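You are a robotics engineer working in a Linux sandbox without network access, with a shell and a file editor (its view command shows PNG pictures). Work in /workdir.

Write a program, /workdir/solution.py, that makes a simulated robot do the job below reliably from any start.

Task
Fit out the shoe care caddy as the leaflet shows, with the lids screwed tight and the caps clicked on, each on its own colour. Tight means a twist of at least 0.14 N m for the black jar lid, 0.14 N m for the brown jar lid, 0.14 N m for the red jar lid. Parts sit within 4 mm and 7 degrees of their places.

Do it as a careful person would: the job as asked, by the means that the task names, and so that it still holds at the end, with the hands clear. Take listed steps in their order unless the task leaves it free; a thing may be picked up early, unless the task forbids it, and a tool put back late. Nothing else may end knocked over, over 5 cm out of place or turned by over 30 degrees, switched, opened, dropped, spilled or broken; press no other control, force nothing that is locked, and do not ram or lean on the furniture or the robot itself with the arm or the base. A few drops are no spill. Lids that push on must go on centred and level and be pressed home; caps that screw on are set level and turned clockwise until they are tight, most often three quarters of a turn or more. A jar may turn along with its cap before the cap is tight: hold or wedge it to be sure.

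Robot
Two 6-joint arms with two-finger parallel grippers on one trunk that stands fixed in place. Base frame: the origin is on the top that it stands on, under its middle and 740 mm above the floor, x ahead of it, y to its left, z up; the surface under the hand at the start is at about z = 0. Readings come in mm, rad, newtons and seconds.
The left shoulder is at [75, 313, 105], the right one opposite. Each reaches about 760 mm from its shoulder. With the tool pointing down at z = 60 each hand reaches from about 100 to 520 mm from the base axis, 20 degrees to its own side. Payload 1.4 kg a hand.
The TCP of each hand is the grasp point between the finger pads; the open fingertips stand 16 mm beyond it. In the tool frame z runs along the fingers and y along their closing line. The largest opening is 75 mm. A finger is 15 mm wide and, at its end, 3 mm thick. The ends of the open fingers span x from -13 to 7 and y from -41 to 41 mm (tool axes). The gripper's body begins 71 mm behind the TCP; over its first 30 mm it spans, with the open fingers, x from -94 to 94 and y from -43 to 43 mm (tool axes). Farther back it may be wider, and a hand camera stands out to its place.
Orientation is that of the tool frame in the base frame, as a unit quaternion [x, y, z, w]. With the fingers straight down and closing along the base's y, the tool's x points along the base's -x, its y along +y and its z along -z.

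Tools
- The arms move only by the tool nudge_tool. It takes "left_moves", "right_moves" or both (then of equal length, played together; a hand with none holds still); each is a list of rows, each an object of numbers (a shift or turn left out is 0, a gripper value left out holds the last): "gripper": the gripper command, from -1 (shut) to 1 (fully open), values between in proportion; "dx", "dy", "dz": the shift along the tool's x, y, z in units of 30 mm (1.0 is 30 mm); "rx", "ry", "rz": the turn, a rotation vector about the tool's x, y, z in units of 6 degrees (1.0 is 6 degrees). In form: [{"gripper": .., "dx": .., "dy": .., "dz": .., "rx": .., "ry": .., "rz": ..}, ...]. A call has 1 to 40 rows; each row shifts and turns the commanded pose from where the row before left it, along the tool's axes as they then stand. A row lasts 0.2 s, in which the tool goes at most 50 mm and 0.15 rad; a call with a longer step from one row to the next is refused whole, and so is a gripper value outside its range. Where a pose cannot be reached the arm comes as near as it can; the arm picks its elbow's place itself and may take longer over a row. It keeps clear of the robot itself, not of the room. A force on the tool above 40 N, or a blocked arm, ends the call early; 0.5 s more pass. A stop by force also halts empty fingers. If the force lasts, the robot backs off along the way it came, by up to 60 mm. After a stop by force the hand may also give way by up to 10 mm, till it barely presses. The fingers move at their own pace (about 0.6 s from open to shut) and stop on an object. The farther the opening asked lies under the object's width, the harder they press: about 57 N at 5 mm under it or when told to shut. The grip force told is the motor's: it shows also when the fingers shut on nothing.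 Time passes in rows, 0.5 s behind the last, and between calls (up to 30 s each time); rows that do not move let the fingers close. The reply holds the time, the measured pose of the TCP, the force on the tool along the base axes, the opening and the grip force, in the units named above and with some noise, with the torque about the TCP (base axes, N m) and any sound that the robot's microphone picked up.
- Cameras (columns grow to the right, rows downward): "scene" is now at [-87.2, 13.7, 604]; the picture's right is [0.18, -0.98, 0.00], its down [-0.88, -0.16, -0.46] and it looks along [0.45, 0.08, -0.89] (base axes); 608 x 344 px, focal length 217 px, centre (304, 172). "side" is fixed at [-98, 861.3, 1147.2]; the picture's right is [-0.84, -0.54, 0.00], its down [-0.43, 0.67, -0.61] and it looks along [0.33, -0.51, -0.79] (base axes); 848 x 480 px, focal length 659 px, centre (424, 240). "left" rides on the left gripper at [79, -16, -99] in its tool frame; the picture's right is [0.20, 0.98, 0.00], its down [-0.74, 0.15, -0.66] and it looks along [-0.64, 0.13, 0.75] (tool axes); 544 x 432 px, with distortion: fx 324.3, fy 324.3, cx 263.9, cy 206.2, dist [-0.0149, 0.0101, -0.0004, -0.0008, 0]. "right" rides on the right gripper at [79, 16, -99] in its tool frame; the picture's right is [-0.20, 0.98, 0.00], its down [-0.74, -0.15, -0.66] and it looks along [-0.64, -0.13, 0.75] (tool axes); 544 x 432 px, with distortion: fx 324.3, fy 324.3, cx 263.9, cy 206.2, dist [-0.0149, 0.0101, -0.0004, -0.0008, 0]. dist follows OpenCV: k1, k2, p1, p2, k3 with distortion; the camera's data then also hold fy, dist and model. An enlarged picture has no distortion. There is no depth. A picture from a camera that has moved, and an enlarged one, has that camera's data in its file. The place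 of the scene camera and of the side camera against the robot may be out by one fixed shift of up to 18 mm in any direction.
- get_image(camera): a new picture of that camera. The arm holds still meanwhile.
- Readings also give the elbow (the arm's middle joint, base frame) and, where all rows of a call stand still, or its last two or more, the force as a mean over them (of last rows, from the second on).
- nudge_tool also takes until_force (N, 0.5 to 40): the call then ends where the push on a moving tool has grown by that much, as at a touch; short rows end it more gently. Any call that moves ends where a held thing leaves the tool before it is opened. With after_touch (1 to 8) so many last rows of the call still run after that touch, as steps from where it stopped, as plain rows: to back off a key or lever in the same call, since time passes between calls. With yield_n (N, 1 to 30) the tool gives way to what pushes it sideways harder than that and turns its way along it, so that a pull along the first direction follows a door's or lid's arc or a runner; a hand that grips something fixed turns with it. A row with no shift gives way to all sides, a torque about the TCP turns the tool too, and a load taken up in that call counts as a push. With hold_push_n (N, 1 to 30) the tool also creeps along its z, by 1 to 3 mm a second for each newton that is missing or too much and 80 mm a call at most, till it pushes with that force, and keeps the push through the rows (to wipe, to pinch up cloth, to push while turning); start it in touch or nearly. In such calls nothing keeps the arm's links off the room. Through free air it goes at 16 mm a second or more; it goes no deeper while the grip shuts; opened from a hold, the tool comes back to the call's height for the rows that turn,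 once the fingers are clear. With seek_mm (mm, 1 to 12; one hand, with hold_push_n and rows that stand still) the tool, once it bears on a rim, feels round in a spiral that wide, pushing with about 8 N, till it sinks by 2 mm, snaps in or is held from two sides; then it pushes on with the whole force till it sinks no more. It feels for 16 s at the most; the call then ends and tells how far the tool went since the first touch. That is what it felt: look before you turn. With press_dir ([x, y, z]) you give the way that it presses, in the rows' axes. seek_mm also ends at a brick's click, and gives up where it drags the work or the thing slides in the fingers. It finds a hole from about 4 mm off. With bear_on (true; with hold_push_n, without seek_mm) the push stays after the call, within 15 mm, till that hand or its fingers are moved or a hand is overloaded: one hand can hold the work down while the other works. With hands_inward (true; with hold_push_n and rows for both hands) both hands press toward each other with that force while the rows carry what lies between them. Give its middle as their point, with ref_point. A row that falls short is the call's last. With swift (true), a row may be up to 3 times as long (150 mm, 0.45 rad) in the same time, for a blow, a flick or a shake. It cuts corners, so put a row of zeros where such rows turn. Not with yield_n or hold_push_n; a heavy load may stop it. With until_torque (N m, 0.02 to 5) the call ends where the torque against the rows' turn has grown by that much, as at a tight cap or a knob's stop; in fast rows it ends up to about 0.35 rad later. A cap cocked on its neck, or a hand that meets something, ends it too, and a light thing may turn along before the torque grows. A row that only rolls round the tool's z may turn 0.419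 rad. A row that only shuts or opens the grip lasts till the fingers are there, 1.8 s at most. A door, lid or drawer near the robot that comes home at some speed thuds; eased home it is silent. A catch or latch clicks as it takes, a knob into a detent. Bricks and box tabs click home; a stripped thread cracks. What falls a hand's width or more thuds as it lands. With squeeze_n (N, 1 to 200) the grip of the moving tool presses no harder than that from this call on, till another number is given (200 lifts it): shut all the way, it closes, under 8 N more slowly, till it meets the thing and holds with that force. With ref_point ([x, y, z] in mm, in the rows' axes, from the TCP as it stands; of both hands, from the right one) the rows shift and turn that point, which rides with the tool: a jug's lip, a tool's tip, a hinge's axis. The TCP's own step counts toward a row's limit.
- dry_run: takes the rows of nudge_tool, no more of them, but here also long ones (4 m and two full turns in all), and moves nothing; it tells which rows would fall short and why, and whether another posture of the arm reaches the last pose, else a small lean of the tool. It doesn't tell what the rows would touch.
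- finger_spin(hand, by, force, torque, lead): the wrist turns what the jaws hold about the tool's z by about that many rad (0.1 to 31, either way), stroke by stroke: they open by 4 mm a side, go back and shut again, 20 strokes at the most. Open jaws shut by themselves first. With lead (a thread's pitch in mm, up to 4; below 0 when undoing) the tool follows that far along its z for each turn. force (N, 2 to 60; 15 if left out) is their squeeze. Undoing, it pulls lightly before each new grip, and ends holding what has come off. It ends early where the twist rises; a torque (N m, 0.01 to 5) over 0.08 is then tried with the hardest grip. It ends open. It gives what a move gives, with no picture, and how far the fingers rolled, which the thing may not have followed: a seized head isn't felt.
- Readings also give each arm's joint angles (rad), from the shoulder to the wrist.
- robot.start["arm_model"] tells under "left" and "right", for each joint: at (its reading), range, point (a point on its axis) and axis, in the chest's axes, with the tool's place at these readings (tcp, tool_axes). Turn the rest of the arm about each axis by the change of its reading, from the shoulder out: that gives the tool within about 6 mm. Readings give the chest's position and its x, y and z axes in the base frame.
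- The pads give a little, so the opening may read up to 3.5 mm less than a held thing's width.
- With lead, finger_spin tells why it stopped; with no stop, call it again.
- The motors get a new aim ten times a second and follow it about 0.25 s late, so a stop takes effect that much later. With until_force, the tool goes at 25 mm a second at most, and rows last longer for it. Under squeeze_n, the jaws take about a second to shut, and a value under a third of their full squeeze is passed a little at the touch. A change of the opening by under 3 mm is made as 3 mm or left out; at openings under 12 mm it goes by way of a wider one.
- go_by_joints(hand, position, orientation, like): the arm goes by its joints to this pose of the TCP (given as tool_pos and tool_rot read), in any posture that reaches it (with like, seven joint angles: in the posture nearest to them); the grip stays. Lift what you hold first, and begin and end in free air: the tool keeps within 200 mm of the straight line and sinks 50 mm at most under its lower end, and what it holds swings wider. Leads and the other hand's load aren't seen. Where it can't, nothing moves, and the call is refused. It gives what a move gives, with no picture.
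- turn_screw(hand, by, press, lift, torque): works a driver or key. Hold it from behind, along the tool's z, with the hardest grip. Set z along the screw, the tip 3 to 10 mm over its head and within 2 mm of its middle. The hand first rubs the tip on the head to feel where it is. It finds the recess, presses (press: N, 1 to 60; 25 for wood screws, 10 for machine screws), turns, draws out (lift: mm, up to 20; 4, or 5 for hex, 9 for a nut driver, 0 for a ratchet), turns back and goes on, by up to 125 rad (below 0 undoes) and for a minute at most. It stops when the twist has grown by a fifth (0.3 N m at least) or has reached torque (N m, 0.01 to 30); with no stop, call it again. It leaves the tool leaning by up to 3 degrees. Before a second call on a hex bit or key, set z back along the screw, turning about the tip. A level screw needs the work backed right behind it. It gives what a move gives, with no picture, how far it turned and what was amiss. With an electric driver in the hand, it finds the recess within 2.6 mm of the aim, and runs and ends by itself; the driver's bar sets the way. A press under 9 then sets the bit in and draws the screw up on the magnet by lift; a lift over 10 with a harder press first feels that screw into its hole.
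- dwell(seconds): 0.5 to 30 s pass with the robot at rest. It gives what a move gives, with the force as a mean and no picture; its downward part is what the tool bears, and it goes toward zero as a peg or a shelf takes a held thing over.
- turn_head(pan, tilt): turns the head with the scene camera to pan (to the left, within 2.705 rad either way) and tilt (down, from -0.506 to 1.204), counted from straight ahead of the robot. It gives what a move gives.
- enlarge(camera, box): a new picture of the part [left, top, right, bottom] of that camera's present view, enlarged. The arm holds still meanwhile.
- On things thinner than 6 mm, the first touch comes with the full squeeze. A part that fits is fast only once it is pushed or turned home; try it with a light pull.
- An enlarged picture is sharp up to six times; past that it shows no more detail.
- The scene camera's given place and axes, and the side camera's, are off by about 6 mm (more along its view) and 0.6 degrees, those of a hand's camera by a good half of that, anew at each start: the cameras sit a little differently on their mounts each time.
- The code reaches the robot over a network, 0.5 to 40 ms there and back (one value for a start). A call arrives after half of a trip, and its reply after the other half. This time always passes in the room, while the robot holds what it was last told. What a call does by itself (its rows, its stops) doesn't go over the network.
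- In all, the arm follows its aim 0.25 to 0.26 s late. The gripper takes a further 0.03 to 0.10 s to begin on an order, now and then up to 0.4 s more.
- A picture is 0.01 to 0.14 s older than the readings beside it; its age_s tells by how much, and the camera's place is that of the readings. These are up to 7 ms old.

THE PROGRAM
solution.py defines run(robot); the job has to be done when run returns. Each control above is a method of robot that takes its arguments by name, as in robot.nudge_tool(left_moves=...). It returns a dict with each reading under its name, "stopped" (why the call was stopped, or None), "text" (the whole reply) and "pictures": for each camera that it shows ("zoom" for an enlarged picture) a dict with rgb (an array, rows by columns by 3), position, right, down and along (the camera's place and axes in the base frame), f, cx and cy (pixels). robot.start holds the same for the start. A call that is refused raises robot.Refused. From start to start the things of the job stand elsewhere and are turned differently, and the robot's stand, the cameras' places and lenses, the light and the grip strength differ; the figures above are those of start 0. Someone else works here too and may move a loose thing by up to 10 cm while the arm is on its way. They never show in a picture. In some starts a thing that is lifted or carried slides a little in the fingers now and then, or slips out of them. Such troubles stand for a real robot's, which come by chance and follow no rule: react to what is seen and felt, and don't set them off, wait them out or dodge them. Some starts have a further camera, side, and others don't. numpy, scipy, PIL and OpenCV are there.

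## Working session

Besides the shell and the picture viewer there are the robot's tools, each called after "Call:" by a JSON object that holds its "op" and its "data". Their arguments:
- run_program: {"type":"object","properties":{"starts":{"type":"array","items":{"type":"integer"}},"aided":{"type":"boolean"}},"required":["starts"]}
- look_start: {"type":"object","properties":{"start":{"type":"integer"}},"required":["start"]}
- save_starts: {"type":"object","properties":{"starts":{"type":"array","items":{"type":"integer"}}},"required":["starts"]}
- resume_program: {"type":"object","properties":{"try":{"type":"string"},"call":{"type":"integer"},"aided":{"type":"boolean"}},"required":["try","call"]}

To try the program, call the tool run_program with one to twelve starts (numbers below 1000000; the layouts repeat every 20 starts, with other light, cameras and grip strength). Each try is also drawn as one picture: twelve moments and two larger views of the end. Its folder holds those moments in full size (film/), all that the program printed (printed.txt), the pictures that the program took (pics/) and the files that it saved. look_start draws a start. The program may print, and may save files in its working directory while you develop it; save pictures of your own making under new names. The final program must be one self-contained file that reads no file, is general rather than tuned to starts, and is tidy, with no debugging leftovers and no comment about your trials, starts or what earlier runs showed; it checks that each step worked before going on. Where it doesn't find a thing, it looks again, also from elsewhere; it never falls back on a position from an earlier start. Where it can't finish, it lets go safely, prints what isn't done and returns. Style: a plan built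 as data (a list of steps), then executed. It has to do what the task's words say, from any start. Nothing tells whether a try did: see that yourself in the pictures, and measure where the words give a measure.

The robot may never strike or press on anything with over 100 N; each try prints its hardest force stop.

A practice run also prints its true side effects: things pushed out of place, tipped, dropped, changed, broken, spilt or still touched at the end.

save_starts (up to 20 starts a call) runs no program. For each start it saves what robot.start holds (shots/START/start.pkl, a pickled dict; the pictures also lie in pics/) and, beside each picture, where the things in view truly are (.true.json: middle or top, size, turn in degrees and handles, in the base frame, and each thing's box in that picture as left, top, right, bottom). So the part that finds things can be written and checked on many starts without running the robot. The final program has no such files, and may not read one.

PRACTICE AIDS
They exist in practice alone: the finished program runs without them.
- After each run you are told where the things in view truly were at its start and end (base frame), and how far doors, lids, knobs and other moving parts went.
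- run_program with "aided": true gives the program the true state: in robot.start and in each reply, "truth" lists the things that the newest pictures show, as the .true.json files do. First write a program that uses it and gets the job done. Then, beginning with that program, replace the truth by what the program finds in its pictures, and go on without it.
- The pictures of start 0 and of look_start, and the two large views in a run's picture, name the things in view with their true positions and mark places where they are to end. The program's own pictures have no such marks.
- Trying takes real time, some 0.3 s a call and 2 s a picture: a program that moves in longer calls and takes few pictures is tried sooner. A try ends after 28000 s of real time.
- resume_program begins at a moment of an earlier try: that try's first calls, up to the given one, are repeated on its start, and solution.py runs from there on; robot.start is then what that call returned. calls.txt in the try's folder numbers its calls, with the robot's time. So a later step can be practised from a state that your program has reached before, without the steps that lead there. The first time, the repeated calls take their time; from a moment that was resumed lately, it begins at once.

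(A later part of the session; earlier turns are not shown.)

```bash
cd /workdir/dev; export OMP_NUM_THREADS=1; N=4 ./tr 035; W=140 ./lg 035_start2 | grep -E '^(leg|turning|stroke (4[5-9]|[5-9])..? )' | sed -E 's/ hold \[[^]]*\]//; s/(twist [0-9.]+).*/\1/' | tr '\n' ';' | cut -c1-2500; echo; W=140 ./lg 035_start3 | grep -E '^#|^leg|fit.*caddy' | sed -E 's/ M=\[[^]]*\]//; s/ ff=[0-9.]+//' | sed -n '/^leg/,$p' | head -14
```

```text
== 035_start0 7 done; view 142 #377  f=799 cpu=800 wall=2226
TROUBLE brown lid the brown lid can't be reached [ck 310]
TROUBLE brown lid the brown lid can't be reached [ck 322]
TROUBLE brown lid the brown lid can't be reached [ck 333]
TROUBLE brown lid the brown lid can't be reached [ck 344]
== 035_start1 2 done; view 113 #167  f=800 cpu=60 wall=447
TROUBLE handle panel the handle panel can't be reached [ck 70]
TROUBLE handle panel the handle panel can't be reached [ck 87]
TROUBLE handle panel the handle panel can't be reached [ck 103]
TROUBLE handle panel the handle panel can't be reached [ck 119]
== 035_start2 17 done; view 189 #718  f=324 cpu=270 wall=2745
missing white cap 
found white cap True [419.28 -208.1 8.03] [0. -0. 1.]
== 035_start3 0 done; view 126 #222  f=324 cpu=98 wall=844
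TROUBLE first divider the caddy is not where it was [ck 35]
lost caddy
TROUBLE first divider the caddy is not where it was [ck 54]
lost caddy
leg first divider left to caddy cost 4.4 [0.17 0. -0.98];leg second divider left to caddy cost 3.3 [0.34 0. -0.94];leg handle panel left to caddy cost 5.9 [0.17 0. -0.98];leg black jar right to caddy cost 5.2 [0. 0. -1.];leg brown jar right to caddy cost 7.1 [0.17 0. -0.98];leg red jar right to caddy cost 6.1 [0.17 0. -0.98];leg black lid right to black jar cost 6.3 [0. 0. -1.];turning left cost 4.5 sweep 50 [0.26 0. -0.97];stroke 50 twist -0.01 [-0.24 0.26 38.02] [219.0, -78.0, 31.0] y144 t0 [219.0, -78.0, 53.0] y-93 t0;stroke 450 twist 0.06;stroke 500 twist 0.13;stroke 550 twist 0.18;stroke 600 twist 0.15;stroke 650 twist 0.12;stroke 700 twist 0.20;leg brown lid right to brown jar cost 6.6 [0. 0. -1.];turning left cost 5.7 sweep 50 [0.09 0. -1.];stroke 50 twist 0.04;stroke 450 twist 0.16;stroke 500 twist 0.25;stroke 550 twist 0.14;stroke 600 twist 0.12;stroke 650 twist 0.18;leg red lid right to red jar cost 6.7 [0. 0. -1.];turning left cost 4.9 sweep 50 [0.17 0. -0.98];stroke 50 twist 0.01;stroke 450 twist 0.18;stroke 500 twist 0.16;stroke 550 twist 0.17;leg white bottle right to caddy cost 3.3 [0.17 0. -0.98];leg blue bottle right to caddy cost 3.3 [0.5 0. -0.87];leg white cap right to white bottle cost 4.1 [0.17 0. -0.98];leg blue cap right to blue bottle cost 4.9 [0.5 0. -0.87];leg black dauber left to caddy cost 2.7 [0.34 0. -0.94];leg brown dauber left to caddy cost 2.3 [0.34 0. -0.94];leg red dauber left to caddy cost 2.5 [0.34 0. -0.94];leg shoe horn left to caddy cost 4.3 [0.17 0. -0.98];

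leg first divider left to caddy cost 5.0 hold [26. 0. 37.] [0. 0. -1.]
#26 t=99.5 l n=19 g=18.0 tool=[371.79 470.33 85.17] F=[1.5 1. 0.7] w=18.0 
#28 t=101.1 l n=2 tool=[374.96 469.87 84.46] F=[-1.3 -2.2 0.2] w=18.0 
#29 t=103.0 l n=7 tool=[375.62 468.46 44.56] F=[0.5 -0.3 0.1] w=18.0 
#31 t=104.6 l n=1 {'squeeze_n': 200.0} g=0.0 tool=[374.66 468.55 44.59] F=[0.1 1. 2.4] w=5.1 
#32 t=106.5 l n=7 tool=[375.31 468.45 72.11] F=[0.2 -0.2 -0.1] w=5.1 
#34 t=110.7 l n=16 tool=[309.11 146.83 141.44] F=[0.8 0. 1.2] w=5.1 
 fit v21 caddy: share 0.07 n 717 blur 2.5 d [0.52 0.45 0.66] [0.09 -0.03 -0.06] chi 0.7
 fit v21 caddy: share 0.08 n 821 blur 10.9 d [-1.47 -8.31 -0.98] [-0.1 0.16 -5.54] chi 2.1
#36 t=112.8 l n=1 tool=[309.01 146.84 141.44] F=[0.6 0.5 -0.4] w=5.1 
#37 t=116.2 l n=14 tool=[304.29 149.55 194.74] F=[-0.9 0.5 -1.1] w=5.1 
#38 t=121.9 l n=25 tool=[21.3 695.68 238.9] F=[-0.5 -2.7 -2.3] w=5.1 
#39 t=122.6 r n=1 tool=[29.4 -698.6 243.7] F=[0.3 0.1 0.9] w=75.0 
 fit v22 caddy: share 0.09 n 1669 blur 0.3 d [-0.05 -0.02 -0.03] [-0. 0. 0.03] chi 0.3
```

```bash
cd /workdir; ls; ls dev; wc -l dev/*.py; ls runs | tail -5
```

```text
dev
pics
runs
shots
solution.py
start0
tab.py
tab.txt
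__pycache__
basic.py
belief.py
bundle.py
d2.py
dbg.py
devlog.py
dims.py
e1.py
e2.py
e3.py
e4.py
ed.py
f1.py
f2.py
f3.pkl
f3.py
g0.py
g1.pkl
g1.py
g2.py
g3.pkl
g3.py
g4.py
g5.py
g6.py
g7.py
h1.py
h2.py
h3.py
h4.py
h5.py
h6.py
handling.py
job.py
k0.py
k1.py
kin.py
lg
mock.py
models.py
mont.py
offl.py
p1.py
p2.py
parts.py
planning.py
refit.py
rig.py
s1.pkl
s1.py
s2.py
s3.py
s4.py
s5.py
s6.py
s7.py
solid.py
spring.py
spring2.py
survey.py
t1.py
t2.pkl
t2.py
t3.py
t4.py
t5.py
tr
vision.py
vision_v1.txt
vv.py
vz.py
x.py
    69 dev/basic.py
   171 dev/belief.py
    30 dev/bundle.py
    11 dev/d2.py
    30 dev/dbg.py
    83 dev/devlog.py
    32 dev/dims.py
    44 dev/e1.py
   172 dev/e2.py
    48 dev/e3.py
    26 dev/e4.py
     4 dev/ed.py
    13 dev/f1.py
    20 dev/f2.py
    39 dev/f3.py
    14 dev/g0.py
    40 dev/g1.py
    12 dev/g2.py
    19 dev/g3.py
    34 dev/g4.py
    39 dev/g5.py
    30 dev/g6.py
    61 dev/g7.py
    16 dev/h1.py
    13 dev/h2.py
    17 dev/h3.py
    41 dev/h4.py
    46 dev/h5.py
    36 dev/h6.py
   335 dev/handling.py
   101 dev/job.py
    27 dev/k0.py
    18 dev/k1.py
   136 dev/kin.py
    40 dev/mock.py
   138 dev/models.py
    18 dev/mont.py
     7 dev/offl.py
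    43 dev/p1.py
    18 dev/p2.py
    92 dev/parts.py
   237 dev/planning.py
    37 dev/refit.py
   160 dev/rig.py
    23 dev/s1.py
    18 dev/s2.py
    16 dev/s3.py
    21 dev/s4.py
    10 dev/s5.py
    14 dev/s6.py
    27 dev/s7.py
   153 dev/solid.py
    12 dev/spring.py
    22 dev/spring2.py
   214 dev/survey.py
    17 dev/t1.py
    21 dev/t2.py
    16 dev/t3.py
    11 dev/t4.py
    10 dev/t5.py
   381 dev/vision.py
    30 dev/vv.py
    14 dev/vz.py
   138 dev/x.py
  3785 total
m4_
m5_
m7_
m8_
m9_
```

```bash
cd /workdir/dev; cat job.py; cat parts.py
```

```text
from handling import *

# --------------------------------------------------------------------- job

ATTEMPTS = 7  # for each step of the plan


class Job(Handler):
    """Works through the plan, and starts a step afresh when something has gone wrong."""

    def carry(self, part, aside=False):
        """Move a part to its seat, or to a place on the way there."""
        if isinstance(part.parent, Arm):
            leg = self.leg = self.leg_in_hand(part, aside)
        else:
            leg = self.leg = self.next_leg(part)
            self.take(part, leg)
        self.bring(part, leg)
        snaps = self.snaps
        if leg.base is None:
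            self.set_down(leg)
        else:
            self.insert(part, leg)
        if part.step.action == "click" and leg.base:
            self.click(part, leg, snaps)
        self.release(part, leg)

    def withdraw(self, arm):
        """Take a hand out of where it was at work, with what it holds."""
        if not arm.load and 3 < arm.opening < 70 and arm.squeezing:
            self.grip(arm, arm.opening + 2 * NARROW)
        self.glide(arm, arm.frame)
        if arm.load:
            self.follow(arm, Planner(arm.load, []).ladder(arm, arm.q, arm.opening, (arm.load, arm.load.local))[0][1:5], pace=10)
        self.park(arm)

    def review(self):
        """See from the head whether things are where they should be, and search for those that aren't."""
        for name, _, middle, radius, axes in FURNISHINGS[:3]:
            thing = self.things[name]
            if thing.known and not self.confirm(self.head_view(thing.frame[:3, 3], 600), thing).good:
                log('lost', name)  # dev
        loose = [part for part in self.parts() if not part.done and not isinstance(part.parent, Arm)]
        for part in loose:
            if part.known and (part.parent is None or part is self.current):
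                part.known = self.confirm(self.head_view(part.frame[:3, 3], 800), part).good
        missing = [part for part in loose if not part.known]
        for part in missing:
            log('missing', part.name, truth_of(part.name.split()[-1]))  # dev
            self.find_parts([part], [part.frame[:2, 3], *TILES])
            log('found', part.name, part.known, part.frame[:3, 3], part.frame[2, :3])  # dev

    def parts(self):
        return [self.things[step.name] for step in PLAN]

    def install(self, part):
        """Do one step of the plan."""
        base, self.current = self.things[part.step.base], part
        for attempt in range(ATTEMPTS):
            try:
                if attempt or not part.known:
                    for arm in self.arms:
                        self.withdraw(arm)
                    self.review()
                if not part.known:
                    raise Trouble(f"the {part.name} is not to be seen")
                if isinstance(part.parent, Arm) and attempt % 2 == 0:
                    self.carry(part, aside=True)
                for _ in range(3):
                    if part.parent is not base:
                        self.carry(part)
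                if part.parent is not base:
                    raise Trouble(f"the {part.name} doesn't get to its seat")
                if part.step.action == "screw":
                    self.screw(part)
                part.done = True
                checkpoint(self, 'done ' + part.name)  # dev
                return
            except (Trouble, self.robot.Refused) as trouble:
                print(f"{part.name}: {trouble}")
                log('TROUBLE', part.name, trouble); checkpoint(self, 'trouble')  # dev
        raise Trouble(f"the {part.name} could not be fitted")

    def finish(self):
        for arm in self.arms:
            self.withdraw(arm)


def run(robot):
    robot = Counted(robot)  # dev
    job = Job(robot)
    try:
        job.survey()
        checkpoint(job, 'survey')  # dev
        for step in PLAN:
            job.install(job.things[step.name])
        job.finish()
    except Trouble as trouble:
        print(trouble)
        log('GAVE UP', trouble)  # dev
    print("Not done:", [step.name for step in PLAN if not job.things[step.name].done])
from belief import *

# ------------------------------------------------------------------- parts

PAD = np.array([-2.0, 0.0, 8.0])  # the middle of the finger pads, in the tool's frame


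@dataclass(frozen=True)
class Kind:
    build: object  # makes the shape
    width: float  # between the fingers
    spots: tuple  # (x, z) where the pads may take it, the best first
    depth: float  # how far it goes into or onto its seat
    squeeze: float = 200.0
    round: bool = True
    stands: bool = True  # on the bare table


DIVIDER = Kind(divider_shape, 6.0, ((28, 29), (45, 29), (-15, 29), (-45, 29)), 42.0, round=False, stands=False)
PANEL = Kind(panel_shape, 6.0, ((0, 104), (62, 84), (-62, 84), (85, 58), (-85, 58)), 42.0, round=False, stands=False)
HORN = Kind(horn_shape, 4.0, ((0, 90),), 28.3, round=False, stands=False)
JAR = Kind(jar_shape, 50.0, ((0, 27),), 9.6)
LID = Kind(lid_shape, 52.0, ((0, 10.5), (0, 12.5), (0, 15)), 8.0)
BOTTLE = Kind(bottle_shape, 30.0, ((0, 60), (0, 45)), 17.6)
CAP = Kind(cap_shape, 29.8, ((0, 14), (0, 17)), 18.0)
DAUBER = Kind(dauber_shape, 25.0, ((0, 96),), 29.6, stands=False)


@dataclass(frozen=True)
class Step:
    """One line of the leaflet: a part, what it goes on, and where on that."""
    name: str
    kind: Kind
    colour: str
    base: str
    seat: tuple  # x, y, z and turn (degrees) in the base's frame
    action: str = "insert"
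    racked: tuple = None  # x and y of its holder on the rack


PLAN = [
    Step("first divider", DIVIDER, None, "caddy", (-47.5, 0, FLOOR, 90), racked=(0, -55)),
    Step("second divider", DIVIDER, None, "caddy", (47.5, 0, FLOOR, 90), racked=(0, -110)),
    Step("handle panel", PANEL, None, "caddy", (0, 0, FLOOR, 0), racked=(0, 0)),
    Step("black jar", JAR, "black", "caddy", (-95, -45, FLOOR, 0)),
    Step("brown jar", JAR, "brown", "caddy", (0, -45, FLOOR, 0)),
    Step("red jar", JAR, "red", "caddy", (95, -45, FLOOR, 0)),
    Step("black lid", LID, "black", "black jar", (0, 0, 38, 0), "screw"),
    Step("brown lid", LID, "brown", "brown jar", (0, 0, 38, 0), "screw"),
    Step("red lid", LID, "red", "red jar", (0, 0, 38, 0), "screw"),
    Step("white bottle", BOTTLE, "white", "caddy", (-76, 49, FLOOR, 0)),
    Step("blue bottle", BOTTLE, "blue", "caddy", (114, 49, FLOOR, 0)),
    Step("white cap", CAP, "white", "white bottle", (0, 0, 76, 0), "click"),
    Step("blue cap", CAP, "blue", "blue bottle", (0, 0, 76, 0), "click"),
    Step("black dauber", DAUBER, "black", "caddy", (-117, 49, FLOOR, 0), racked=(-35, -177)),
    Step("brown dauber", DAUBER, "brown", "caddy", (-22, 49, FLOOR, 0), racked=(35, -177)),
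    Step("red dauber", DAUBER, "red", "caddy", (73, 49, FLOOR, 0), racked=(-105, -177)),
    Step("shoe horn", HORN, None, "caddy", (20, 49, FLOOR, 0), racked=(100, -177)),
]


class Part(Thing):
    finest = 2.2

    def __init__(self, belief, step):
        kind = step.kind
        super().__init__(belief, step.name, kind.build(PAINT[step.colour]) if step.colour else kind.build())
        self.step, self.kind = step, kind
        self.seat = pose(step.seat[:3], rot("z", deg(step.seat[3])))
        sides = np.vstack([self.shape.edges(np.array(eye))[0] for eye in ((FAR, 0, 0), (0, FAR, 0))])
        self.skin = sides[np.unique((sides // 7).astype(int), axis=0, return_index=True)[1]]

    def spread(self, shift, turn):
        """As spread_of; a round part's turn about its own axis is of no interest."""
        return spread_of(shift, np.broadcast_to(turn, 3) * [1, 1, 0.01 if self.kind.round else 1])

    def fills(self, opening):
        """Whether shut fingers that stand this far apart can be holding the part."""
        return 0.85 * self.kind.width - 1.5 < opening < self.kind.width + 3

    def resting(self, xy, axes, level):
        """The pose with these axes whose middle is over xy and that touches the level."""
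        lowest = (np.vstack(self.shape.corners) @ axes[2]).min()
        return pose([*(xy - (axes @ self.shape.middle)[:2]), level - lowest], axes)

    def attitudes(self):
        """The ways it can stand or lie on a flat top, the likeliest first."""
        turns = [rot("z", a) for a in np.arange(0, 2 * np.pi, deg(15))]
        lying = [turn @ rot("x", np.pi / 2) for turn in turns]
        if not self.kind.round:
            return [turns[:12], lying]
        return [[np.eye(3)], lying, [rot("x", np.pi)]]
```

```bash
cd /workdir/dev; cat handling.py
```

```text
from survey import *

# ---------------------------------------------------------------- handling

WIDE, NARROW = 6.0, 3.5  # the gap between each open finger and a part that it takes, or lets go
STIFF_LINE = np.array([-0.21, 0.0, -0.98])  # from the TCP through the wrist, in the tool's axes
SNAP = 1.6  # how far a cap goes down as it clicks
TIGHT = 0.14  # N m
THREAD, RUN = deg(450), 3.7  # how far a lid turns on its thread, and how far it goes down


class Handler(Survey):
    """Takes parts and brings them to where they go, under the eyes of the cameras."""

    def doubt(self, thing):
        """How a thing may have moved without anybody having taken it away."""
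        if isinstance(thing.parent, Arm):
            pads = adjoint(inv(thing.local) @ pose(PAD))
            return pads @ spread_of([3, 0.3, 3], [1.5, 6, 1.5]) @ pads.T
        if thing.parent is self.things["rack"]:
            return thing.spread([1, 1, 0.1], 1.5)
        if thing.parent is not None:
            return thing.spread([1, 1, 0.3], 0.5) if thing.done else thing.spread([2, 2, 3], 3)
        keep = np.diag([1, 1, 1, 1, 1, 0.01 if isinstance(thing, Part) and thing.kind.round else 1])
        return keep @ in_axes(thing.frame, spread_of([6, 6, 0.1], [0.1, 0.1, 4])) @ keep

    def confirm(self, view, thing):
        """Fit a thing where it should be or near there, and take in what is seen."""
        fit = self.fit(view, thing)
        if isinstance(thing, Thing) and fit.count >= 15 and not (fit.good and fit.share > 0.7):
            wider = self.fit(view, thing, self.doubt(thing))
            if wider.good and (not fit.good or wider.share > fit.share + 0.08 and wider.hits > 1.15 * fit.hits):
                thing.loosen(self.doubt(thing))
                fit = wider
        if fit.good:
            self.accept(view, thing, fit)
        return fit

    def look(self, arm, *things):
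        view = self.hand_view(arm)
        return [self.confirm(view, thing) for thing in things]

    # ---- planning

    def spots(self, part):
        """Free places on the table where a part can be stood for a new grasp, the handiest first."""
        places = np.array([(x, y, 20.0) for x in range(150, 500, 25) for y in range(-400, 250, 25)])
        room = np.full(len(places), 70.0)
        for shape, frame in [*self.bodies(part, self.things["mat"], *self.arms), (STAND, np.eye(4))]:
            for z in (4, 20, 45):
                room = np.minimum(room, shape.distance(apply(inv(frame), places * [1, 1, 0] + z * UP)))
        reach = np.array([np.hypot(places[:, 0] - 60, places[:, 1] - 300 * side) for side in SIDE.values()])
        costs = np.abs(reach - 340).max(0) - 3 * room
        found = []
        for k in np.argsort(costs):
            level = self.level_under(part, pose(places[k]))
            if room[k] > part.kind.width / 2 + 18 and level is not None and (level == 0 or room[k] > 55):
                rest = pose([*places[k, :2], level])
                found += [rest] if all(gap(rest, other)[0] > 70 for other in found) else []
        return found[:7]

    def next_leg(self, part, room=2.0):
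        """The carry to make now: to the part's seat, or to a spot from where that is easier."""
        planner, base = Planner(part, self.bodies(part, *self.arms), room), self.things[part.step.base]
        rise = 15 if part.parent is None else min(part.kind.depth, 22 if part.kind.depth > 40 else FAR) + 8
        lying = part.frame[2, 2] < 0.7

        def start(arm, hold):
            return planner.stance(arm, hold, part.frame, rise, WIDE)

        def goal(arm, hold):
            return planner.stance(arm, hold, base.frame @ part.seat, part.kind.depth + 14, NARROW)

        best = planner.leg(self.arms, start, goal, lying)
        bound = np.inf if best is None else best.cost - 10
        if bound > 6 and part.kind.stands:
            for rest in self.spots(part):
                def spot(arm, hold, rest=rest):
                    return planner.stance(arm, hold, rest, 15, WIDE)

                second = planner.leg(self.arms, spot, goal, False, bound)
                first = second and planner.leg(self.arms, start, spot, lying, bound - second.cost)
                if first:
                    best, bound, base = first, first.cost + second.cost - 2, None
        if best is None and room > 0:
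            return self.next_leg(part, -1.0)
        if best is None:
            raise Trouble(f"the {part.name} can't be reached")
        grasp = inv(part.frame) @ best.source.tool
        best.base, best.seat = base, (np.eye(4) if base is None else inv(base.frame)) @ best.target.tool @ inv(grasp)
        log('leg', part.name, best.arm.hand, 'to', base and base.name, 'cost %.1f' % best.cost, 'hold', inv(best.hold)[:3, 3], inv(best.hold)[:3, 2])  # dev
        return best

    def leg_in_hand(self, part, aside):
        """The carry for a part that is held: to its seat or, with aside, only to a place of rest."""
        arm, rack = part.parent, self.things["rack"]
        sites = [] if aside else [(self.things[part.step.base], part.seat, part.kind.depth + 14)]
        if part.step.racked:
            sites.append((rack, pose([*part.step.racked, MAT_TOP]), part.kind.depth + 14))
        else:
            sites += [(None, rest, 15) for rest in self.spots(part)]
        for room in (2.0, -1.0):
            for base, seat, rise in sites:
                ground = np.eye(4) if base is None else base.frame
                planner = Planner(part, self.bodies(part, *self.arms), room)
                stance = planner.stance(arm, part.local, ground @ seat, rise, NARROW)
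                if stance:
                    return Leg(arm, part.local, None, stance, stance.cost, base, inv(ground) @ stance.rest)
        raise Trouble(f"there is no place to put the {part.name}")

    # ---- taking and bringing

    def reach(self, part, leg):
        """Put the open fingers round a part."""
        arm, source = leg.arm, leg.source
        grasp, back = inv(part.frame) @ source.tool, inv(source.tool) @ source.back
        ground = part.parent or self.things["mat"]
        things = [thing for thing in (ground.parent, ground, part) if thing and thing.known]
        for other in self.arms:
            if other is not arm:
                self.park(other)
        self.travel(arm, arm.joints_for(source.back), min(part.kind.width + 2 * WIDE, 75))
        if not self.look(arm, *things)[-1].good:
            raise Trouble(f"the {part.name} is not where it was")
        if gap(arm.frame, part.frame @ grasp @ back)[0] > 2.5:
            self.glide(arm, part.frame @ grasp @ back)
        self.glide(arm, part.frame @ grasp, pace=8)
        fit = self.look(arm, *things)[-1]
        if fit.count > 30 and fit.share < 0.4:
            raise Trouble(f"the {part.name} is not between the fingers")
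        if gap(arm.frame, part.frame @ grasp)[0] > 1.5:
            self.glide(arm, part.frame @ grasp)

    def take(self, part, leg):
        arm, source = leg.arm, leg.source
        self.reach(part, leg)
        self.grip(arm, 0, squeeze_n=part.kind.squeeze)
        if not part.fills(arm.opening):
            raise Trouble(f"the fingers missed the {part.name}")
        self.clasp(arm, part)
        self.glide(arm, shifted(arm.frame, source.lifted[:3, 3] - source.tool[:3, 3]), pace=6)
        self.look(arm, part)

    def clasp(self, arm, part):
        """The fingers have shut on a part, which centres it between them."""
        local = inv(arm.frame) @ part.frame
        axis = 2 if part.kind.round else 1
        wanted = unit(local[:3, axis] * ([1, 0, 1] if part.kind.round else [0, 1, 0]))
        local = pose(PAD) @ pose(rotation=expm(np.cross(local[:3, axis], wanted))) @ pose(-PAD) @ local
        local[1, 3] = 0
        pads = adjoint(inv(local) @ pose(PAD))
        part.put(local, pads @ spread_of([1, 0.3, 1], [0.8, 1.5, 0.8]) @ pads.T + spread_of(0.01, 0.001), arm)
        arm.load = part

    def seat_of(self, leg):
        return leg.seat if leg.base is None else leg.base.frame @ leg.seat

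    def over(self, leg, height, turn=0.0):
        """The tool's pose that holds the part this far over its seat, and turned so far clockwise."""
        hold = leg.arm.load.local if leg.arm.load else leg.hold
        return self.seat_of(leg) @ pose(height * UP, rot("z", -turn)) @ inv(hold)

    def height(self, leg):
        return leg.arm.load.frame[2, 3] - self.seat_of(leg)[2, 3]

    def approach(self, leg):
        """Joint angles that lead down to just over the seat."""
        arm, part = leg.arm, leg.arm.load
        q = inverse(arm.hand, self.aim(arm, self.over(leg, part.kind.depth + 10)))
        return Planner(part, self.bodies(arm, part)).ladder(arm, q, arm.opening, (part, part.local))[0][3::-1]

    def bring(self, part, leg):
        """Carry the part to its seat, and have a look from well above."""
        self.travel(leg.arm, self.approach(leg)[0])
        part.loosen(self.doubt(part) / 30)
        fit = self.look(leg.arm, *self.surroundings(leg))[0]
        if leg.base and fit.count > 100 and not fit.good:
            raise Trouble(f"the {self.surroundings(leg)[0].name} is not where it was")
        self.follow(leg.arm, self.approach(leg)[-3:], pace=15)

    def surroundings(self, leg):
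        if isinstance(leg.base, Part):
            return [self.things["caddy"], leg.arm.load, leg.base]
        return [leg.base or self.things["mat" if self.things["mat"].known else "caddy"], leg.arm.load]

    def line_up(self, part, leg):
        """Set the part right over its seat, as the hand's camera and the head see it."""
        self.look(leg.arm, *self.surroundings(leg))
        view = self.head_view(part.frame[:3, 3], 1000 if part.kind.round else 800)
        for thing in self.surroundings(leg):
            self.confirm(view, thing)
        log('rel', twist_of(self.seat_of(leg), part.frame) * [1, 1, 1, 57, 57, 57], 'sd', np.sqrt(np.diag(self.belief.relative(leg.base or self.head, part)[2]))[:3])  # dev
        self.glide(leg.arm, self.over(leg, part.kind.depth + 3), pace=4)

    def lower(self, leg, height, pace=2.5, **options):
        self.glide(leg.arm, self.over(leg, height), pace, touch=True, **options)
        log('lower', round(height, 1), twist_of(self.seat_of(leg), leg.arm.load.frame) * [1, 1, 1, 57, 57, 57])  # dev
        return self.height(leg)

    def sink(self, leg):
        """Lower the part bit by bit; False if it comes to bear before it is home."""
        top = min(self.height(leg), leg.arm.load.kind.depth) - 7
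        return all(self.lower(leg, height) < max(height + 5, 2.5) for height in np.linspace(top, -3, int(top / 10) + 2))

    def feel(self, part, leg):
        """Feel round for the opening from its rim; True if the part has dropped in."""
        arm, before = leg.arm, self.height(leg)
        self.nudge(arm, [arm.aimed] * 2, hold_push_n=8, seek_mm=6, press_dir=(-arm.frame[2, :3]).tolist())
        if self.height(leg) > before - 3:
            return False
        local = inv(leg.base.frame) @ part.frame
        self.belief.absorb(leg.base, part, pose([*leg.seat[:2, 3], local[2, 3]], local[:3, :3]),
                           np.diag([2.0, 2.0, 0, 0, 0, 0]), with_prior=False)
        return True

    def insert(self, part, leg):
        for attempt in range(4):
            self.line_up(part, leg)
            if self.sink(leg) or (part.kind.round or attempt) and self.feel(part, leg) and self.sink(leg):
                self.lower(leg, 0)
                return
            self.glide(leg.arm, self.over(leg, part.kind.depth + 8), pace=4)
        raise Trouble(f"the {part.name} doesn't go in")

    def set_down(self, leg):
        """Lower the part till it stands on the table."""
        self.lower(leg, 4, pace=6)
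        for height in (0, -3, -6):
            self.lower(leg, height)
            if leg.arm.force[2] > 3:
                break
        self.lower(leg, self.height(leg) + 0.5)

    def push_at(self, leg, turn, force):
        """The force on the tool as it bears on its seat.  The soft wrist would rather push
        along the fingers; a little of that is left, but too little to shove the caddy."""
        line = self.over(leg, 0, turn)[:3, :3] @ STIFF_LINE
        slant = line[:2] / line[2]
        return force * np.r_[slant * min(1, 0.15 / (np.linalg.norm(slant) + 1e-6)), 1]

    def bear(self, leg, *strain, pace=20):
        """Go over to another turn, push and correction of the push."""
        def place(share):
            turn, force, correction = (a + share * (b - a) for a, b in zip(leg.strain, strain))
            q = inverse(arm.hand, self.aim(arm, self.over(leg, 0, turn)))
            push = self.push_at(leg, turn, force) + correction
            return forward(arm.hand, strained(arm.hand, q, self.seat_of(leg)[:3, 3], push))

        arm = leg.arm
        stopped = self.nudge(arm, eased(place, pace), touch=True)["stopped"]
        leg.strain = strain
        if stopped:
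            raise Trouble(f"the {arm.hand} hand was stopped as it pushed: {stopped}")

    def press(self, leg, force):
        """Bear on the seat till the readings show about this force."""
        turn, _, correction = leg.strain
        self.bear(leg, turn, min(force, 24), correction)
        for _ in range(5):
            missing = self.push_at(leg, turn, force) - leg.arm.force
            if np.linalg.norm(missing) < 3:
                break
            step = 0.8 * missing * min(1, 10 / np.linalg.norm(missing))
            self.bear(leg, turn, force, leg.strain[2] + step - self.push_at(leg, turn, force - leg.strain[1]))

    def click(self, cap, leg, snaps):
        """Push a cap on, harder and harder, till it is heard to snap."""
        for force in range(14, 48, 5):
            if self.snaps > snaps or np.linalg.norm(leg.arm.force) > 32:
                break
            self.bear(leg, 0.0, force, 0.0)
        self.bear(leg, 0.0, 0.0, 0.0)
        if self.snaps == snaps:
            raise Trouble(f"the {cap.name} doesn't click")
        leg.seat[2, 3] -= SNAP

    def release(self, part, leg):
        arm, arm.load = leg.arm, None
        self.grip(arm, max(part.kind.width + 2 * NARROW, 13))
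        part.put(leg.seat, part.spread([0.5, 0.5, 0.3], 0.5), leg.base)
        self.things["caddy"].loosen(spread_of([2, 2, 0], [0, 0, 1]))
        self.glide(arm, arm.frame @ inv(leg.target.tool) @ leg.target.back, pace=8)
        self.look(arm, *([self.things["caddy"]] if leg.base else []), part)
        log('seated', part.name, twist_of(leg.seat, part.local) * [1, 1, 1, 57, 57, 57])  # dev

    # ---- screwing

    def turning_leg(self, lid, room=2.0):
        """The grasp to turn a lid by."""
        planner, legs = Planner(lid, self.bodies(lid, *self.arms), room), []
        for tilt in range(-20, 51, 5):
            hold = inv(pose([0, 0, 10.5 if room > 1 else 12.5], tool_axes(0, deg(tilt))) @ pose(-PAD))
            for arm in self.arms:
                stance = planner.turning_stance(arm, hold, lid.parent.frame @ lid.seat, 5, NARROW)
                if stance:
                    legs.append(Leg(arm, hold, stance, stance, stance.cost + ((tilt - 15) / 22) ** 2, lid.parent,
                                    inv(lid.parent.frame) @ stance.rest))
        if not legs and room > -1:
            return self.turning_leg(lid, room - 1.5)
        if not legs:
            raise Trouble(f"there is no room to turn the {lid.name}")
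        return min(legs, key=lambda leg: leg.cost)

    def stroke(self, leg, force):
        """Grip the lid, turn it under a push, let go and turn back; gives the twist reached."""
        arm, sweep = leg.arm, leg.target.sweep
        self.grip(arm, 0, squeeze_n=200)
        if not leg.arm.opening > LID.width - 4:
            raise Trouble("the fingers missed the lid")
        self.press(leg, force)
        self.bear(leg, sweep, *leg.strain[1:], pace=25)
        twist = arm.moment[2] + np.cross(arm.frame[:3, 3] - self.seat_of(leg)[:3, 3], arm.force)[2] / 1000
        self.bear(leg, sweep, 0.0, 0.0)
        self.grip(arm, LID.width + 2 * NARROW)
        self.bear(leg, 0.0, 0.0, 0.0, pace=40)
        return twist

    def screw(self, lid):
        """Run the lid down under a light push.  Then tighten it under a hard one, which keeps the jar from turning."""
        leg, caddy = self.turning_leg(lid), self.things["caddy"]
        log('turning', leg.arm.hand, 'cost %.1f' % leg.cost, 'sweep %.0f' % np.degrees(leg.target.sweep), inv(leg.hold)[:3, 2])  # dev
        self.reach(lid, leg)
        turned, proofs = 0.0, 0
        while proofs < 2 or turned < THREAD + deg(70):
            if turned > 2 * THREAD:
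                raise Trouble(f"the {lid.name} doesn't get tight")
            turned += leg.target.sweep
            twist = self.stroke(leg, 26 if turned > THREAD - deg(100) else 10)
            proofs += turned > THREAD and twist > 1.1 * TIGHT
            leg.seat[2, 3] = lid.seat[2, 3] - RUN * min(turned / THREAD, 1)
            lid.put(leg.seat.copy(), lid.spread([0.5, 0.5, 0.8], 0.5), leg.base)
            caddy.loosen(spread_of([1, 1, 0], [0, 0, 0.3]))
            self.look(leg.arm, caddy, lid)
            log('stroke %.0f' % np.degrees(turned), 'twist %.2f' % twist, lid.local[:3, 3], truth_of(lid.step.colour))  # dev
        self.glide(leg.arm, leg.arm.frame @ inv(leg.target.tool) @ leg.target.back, pace=8)
```

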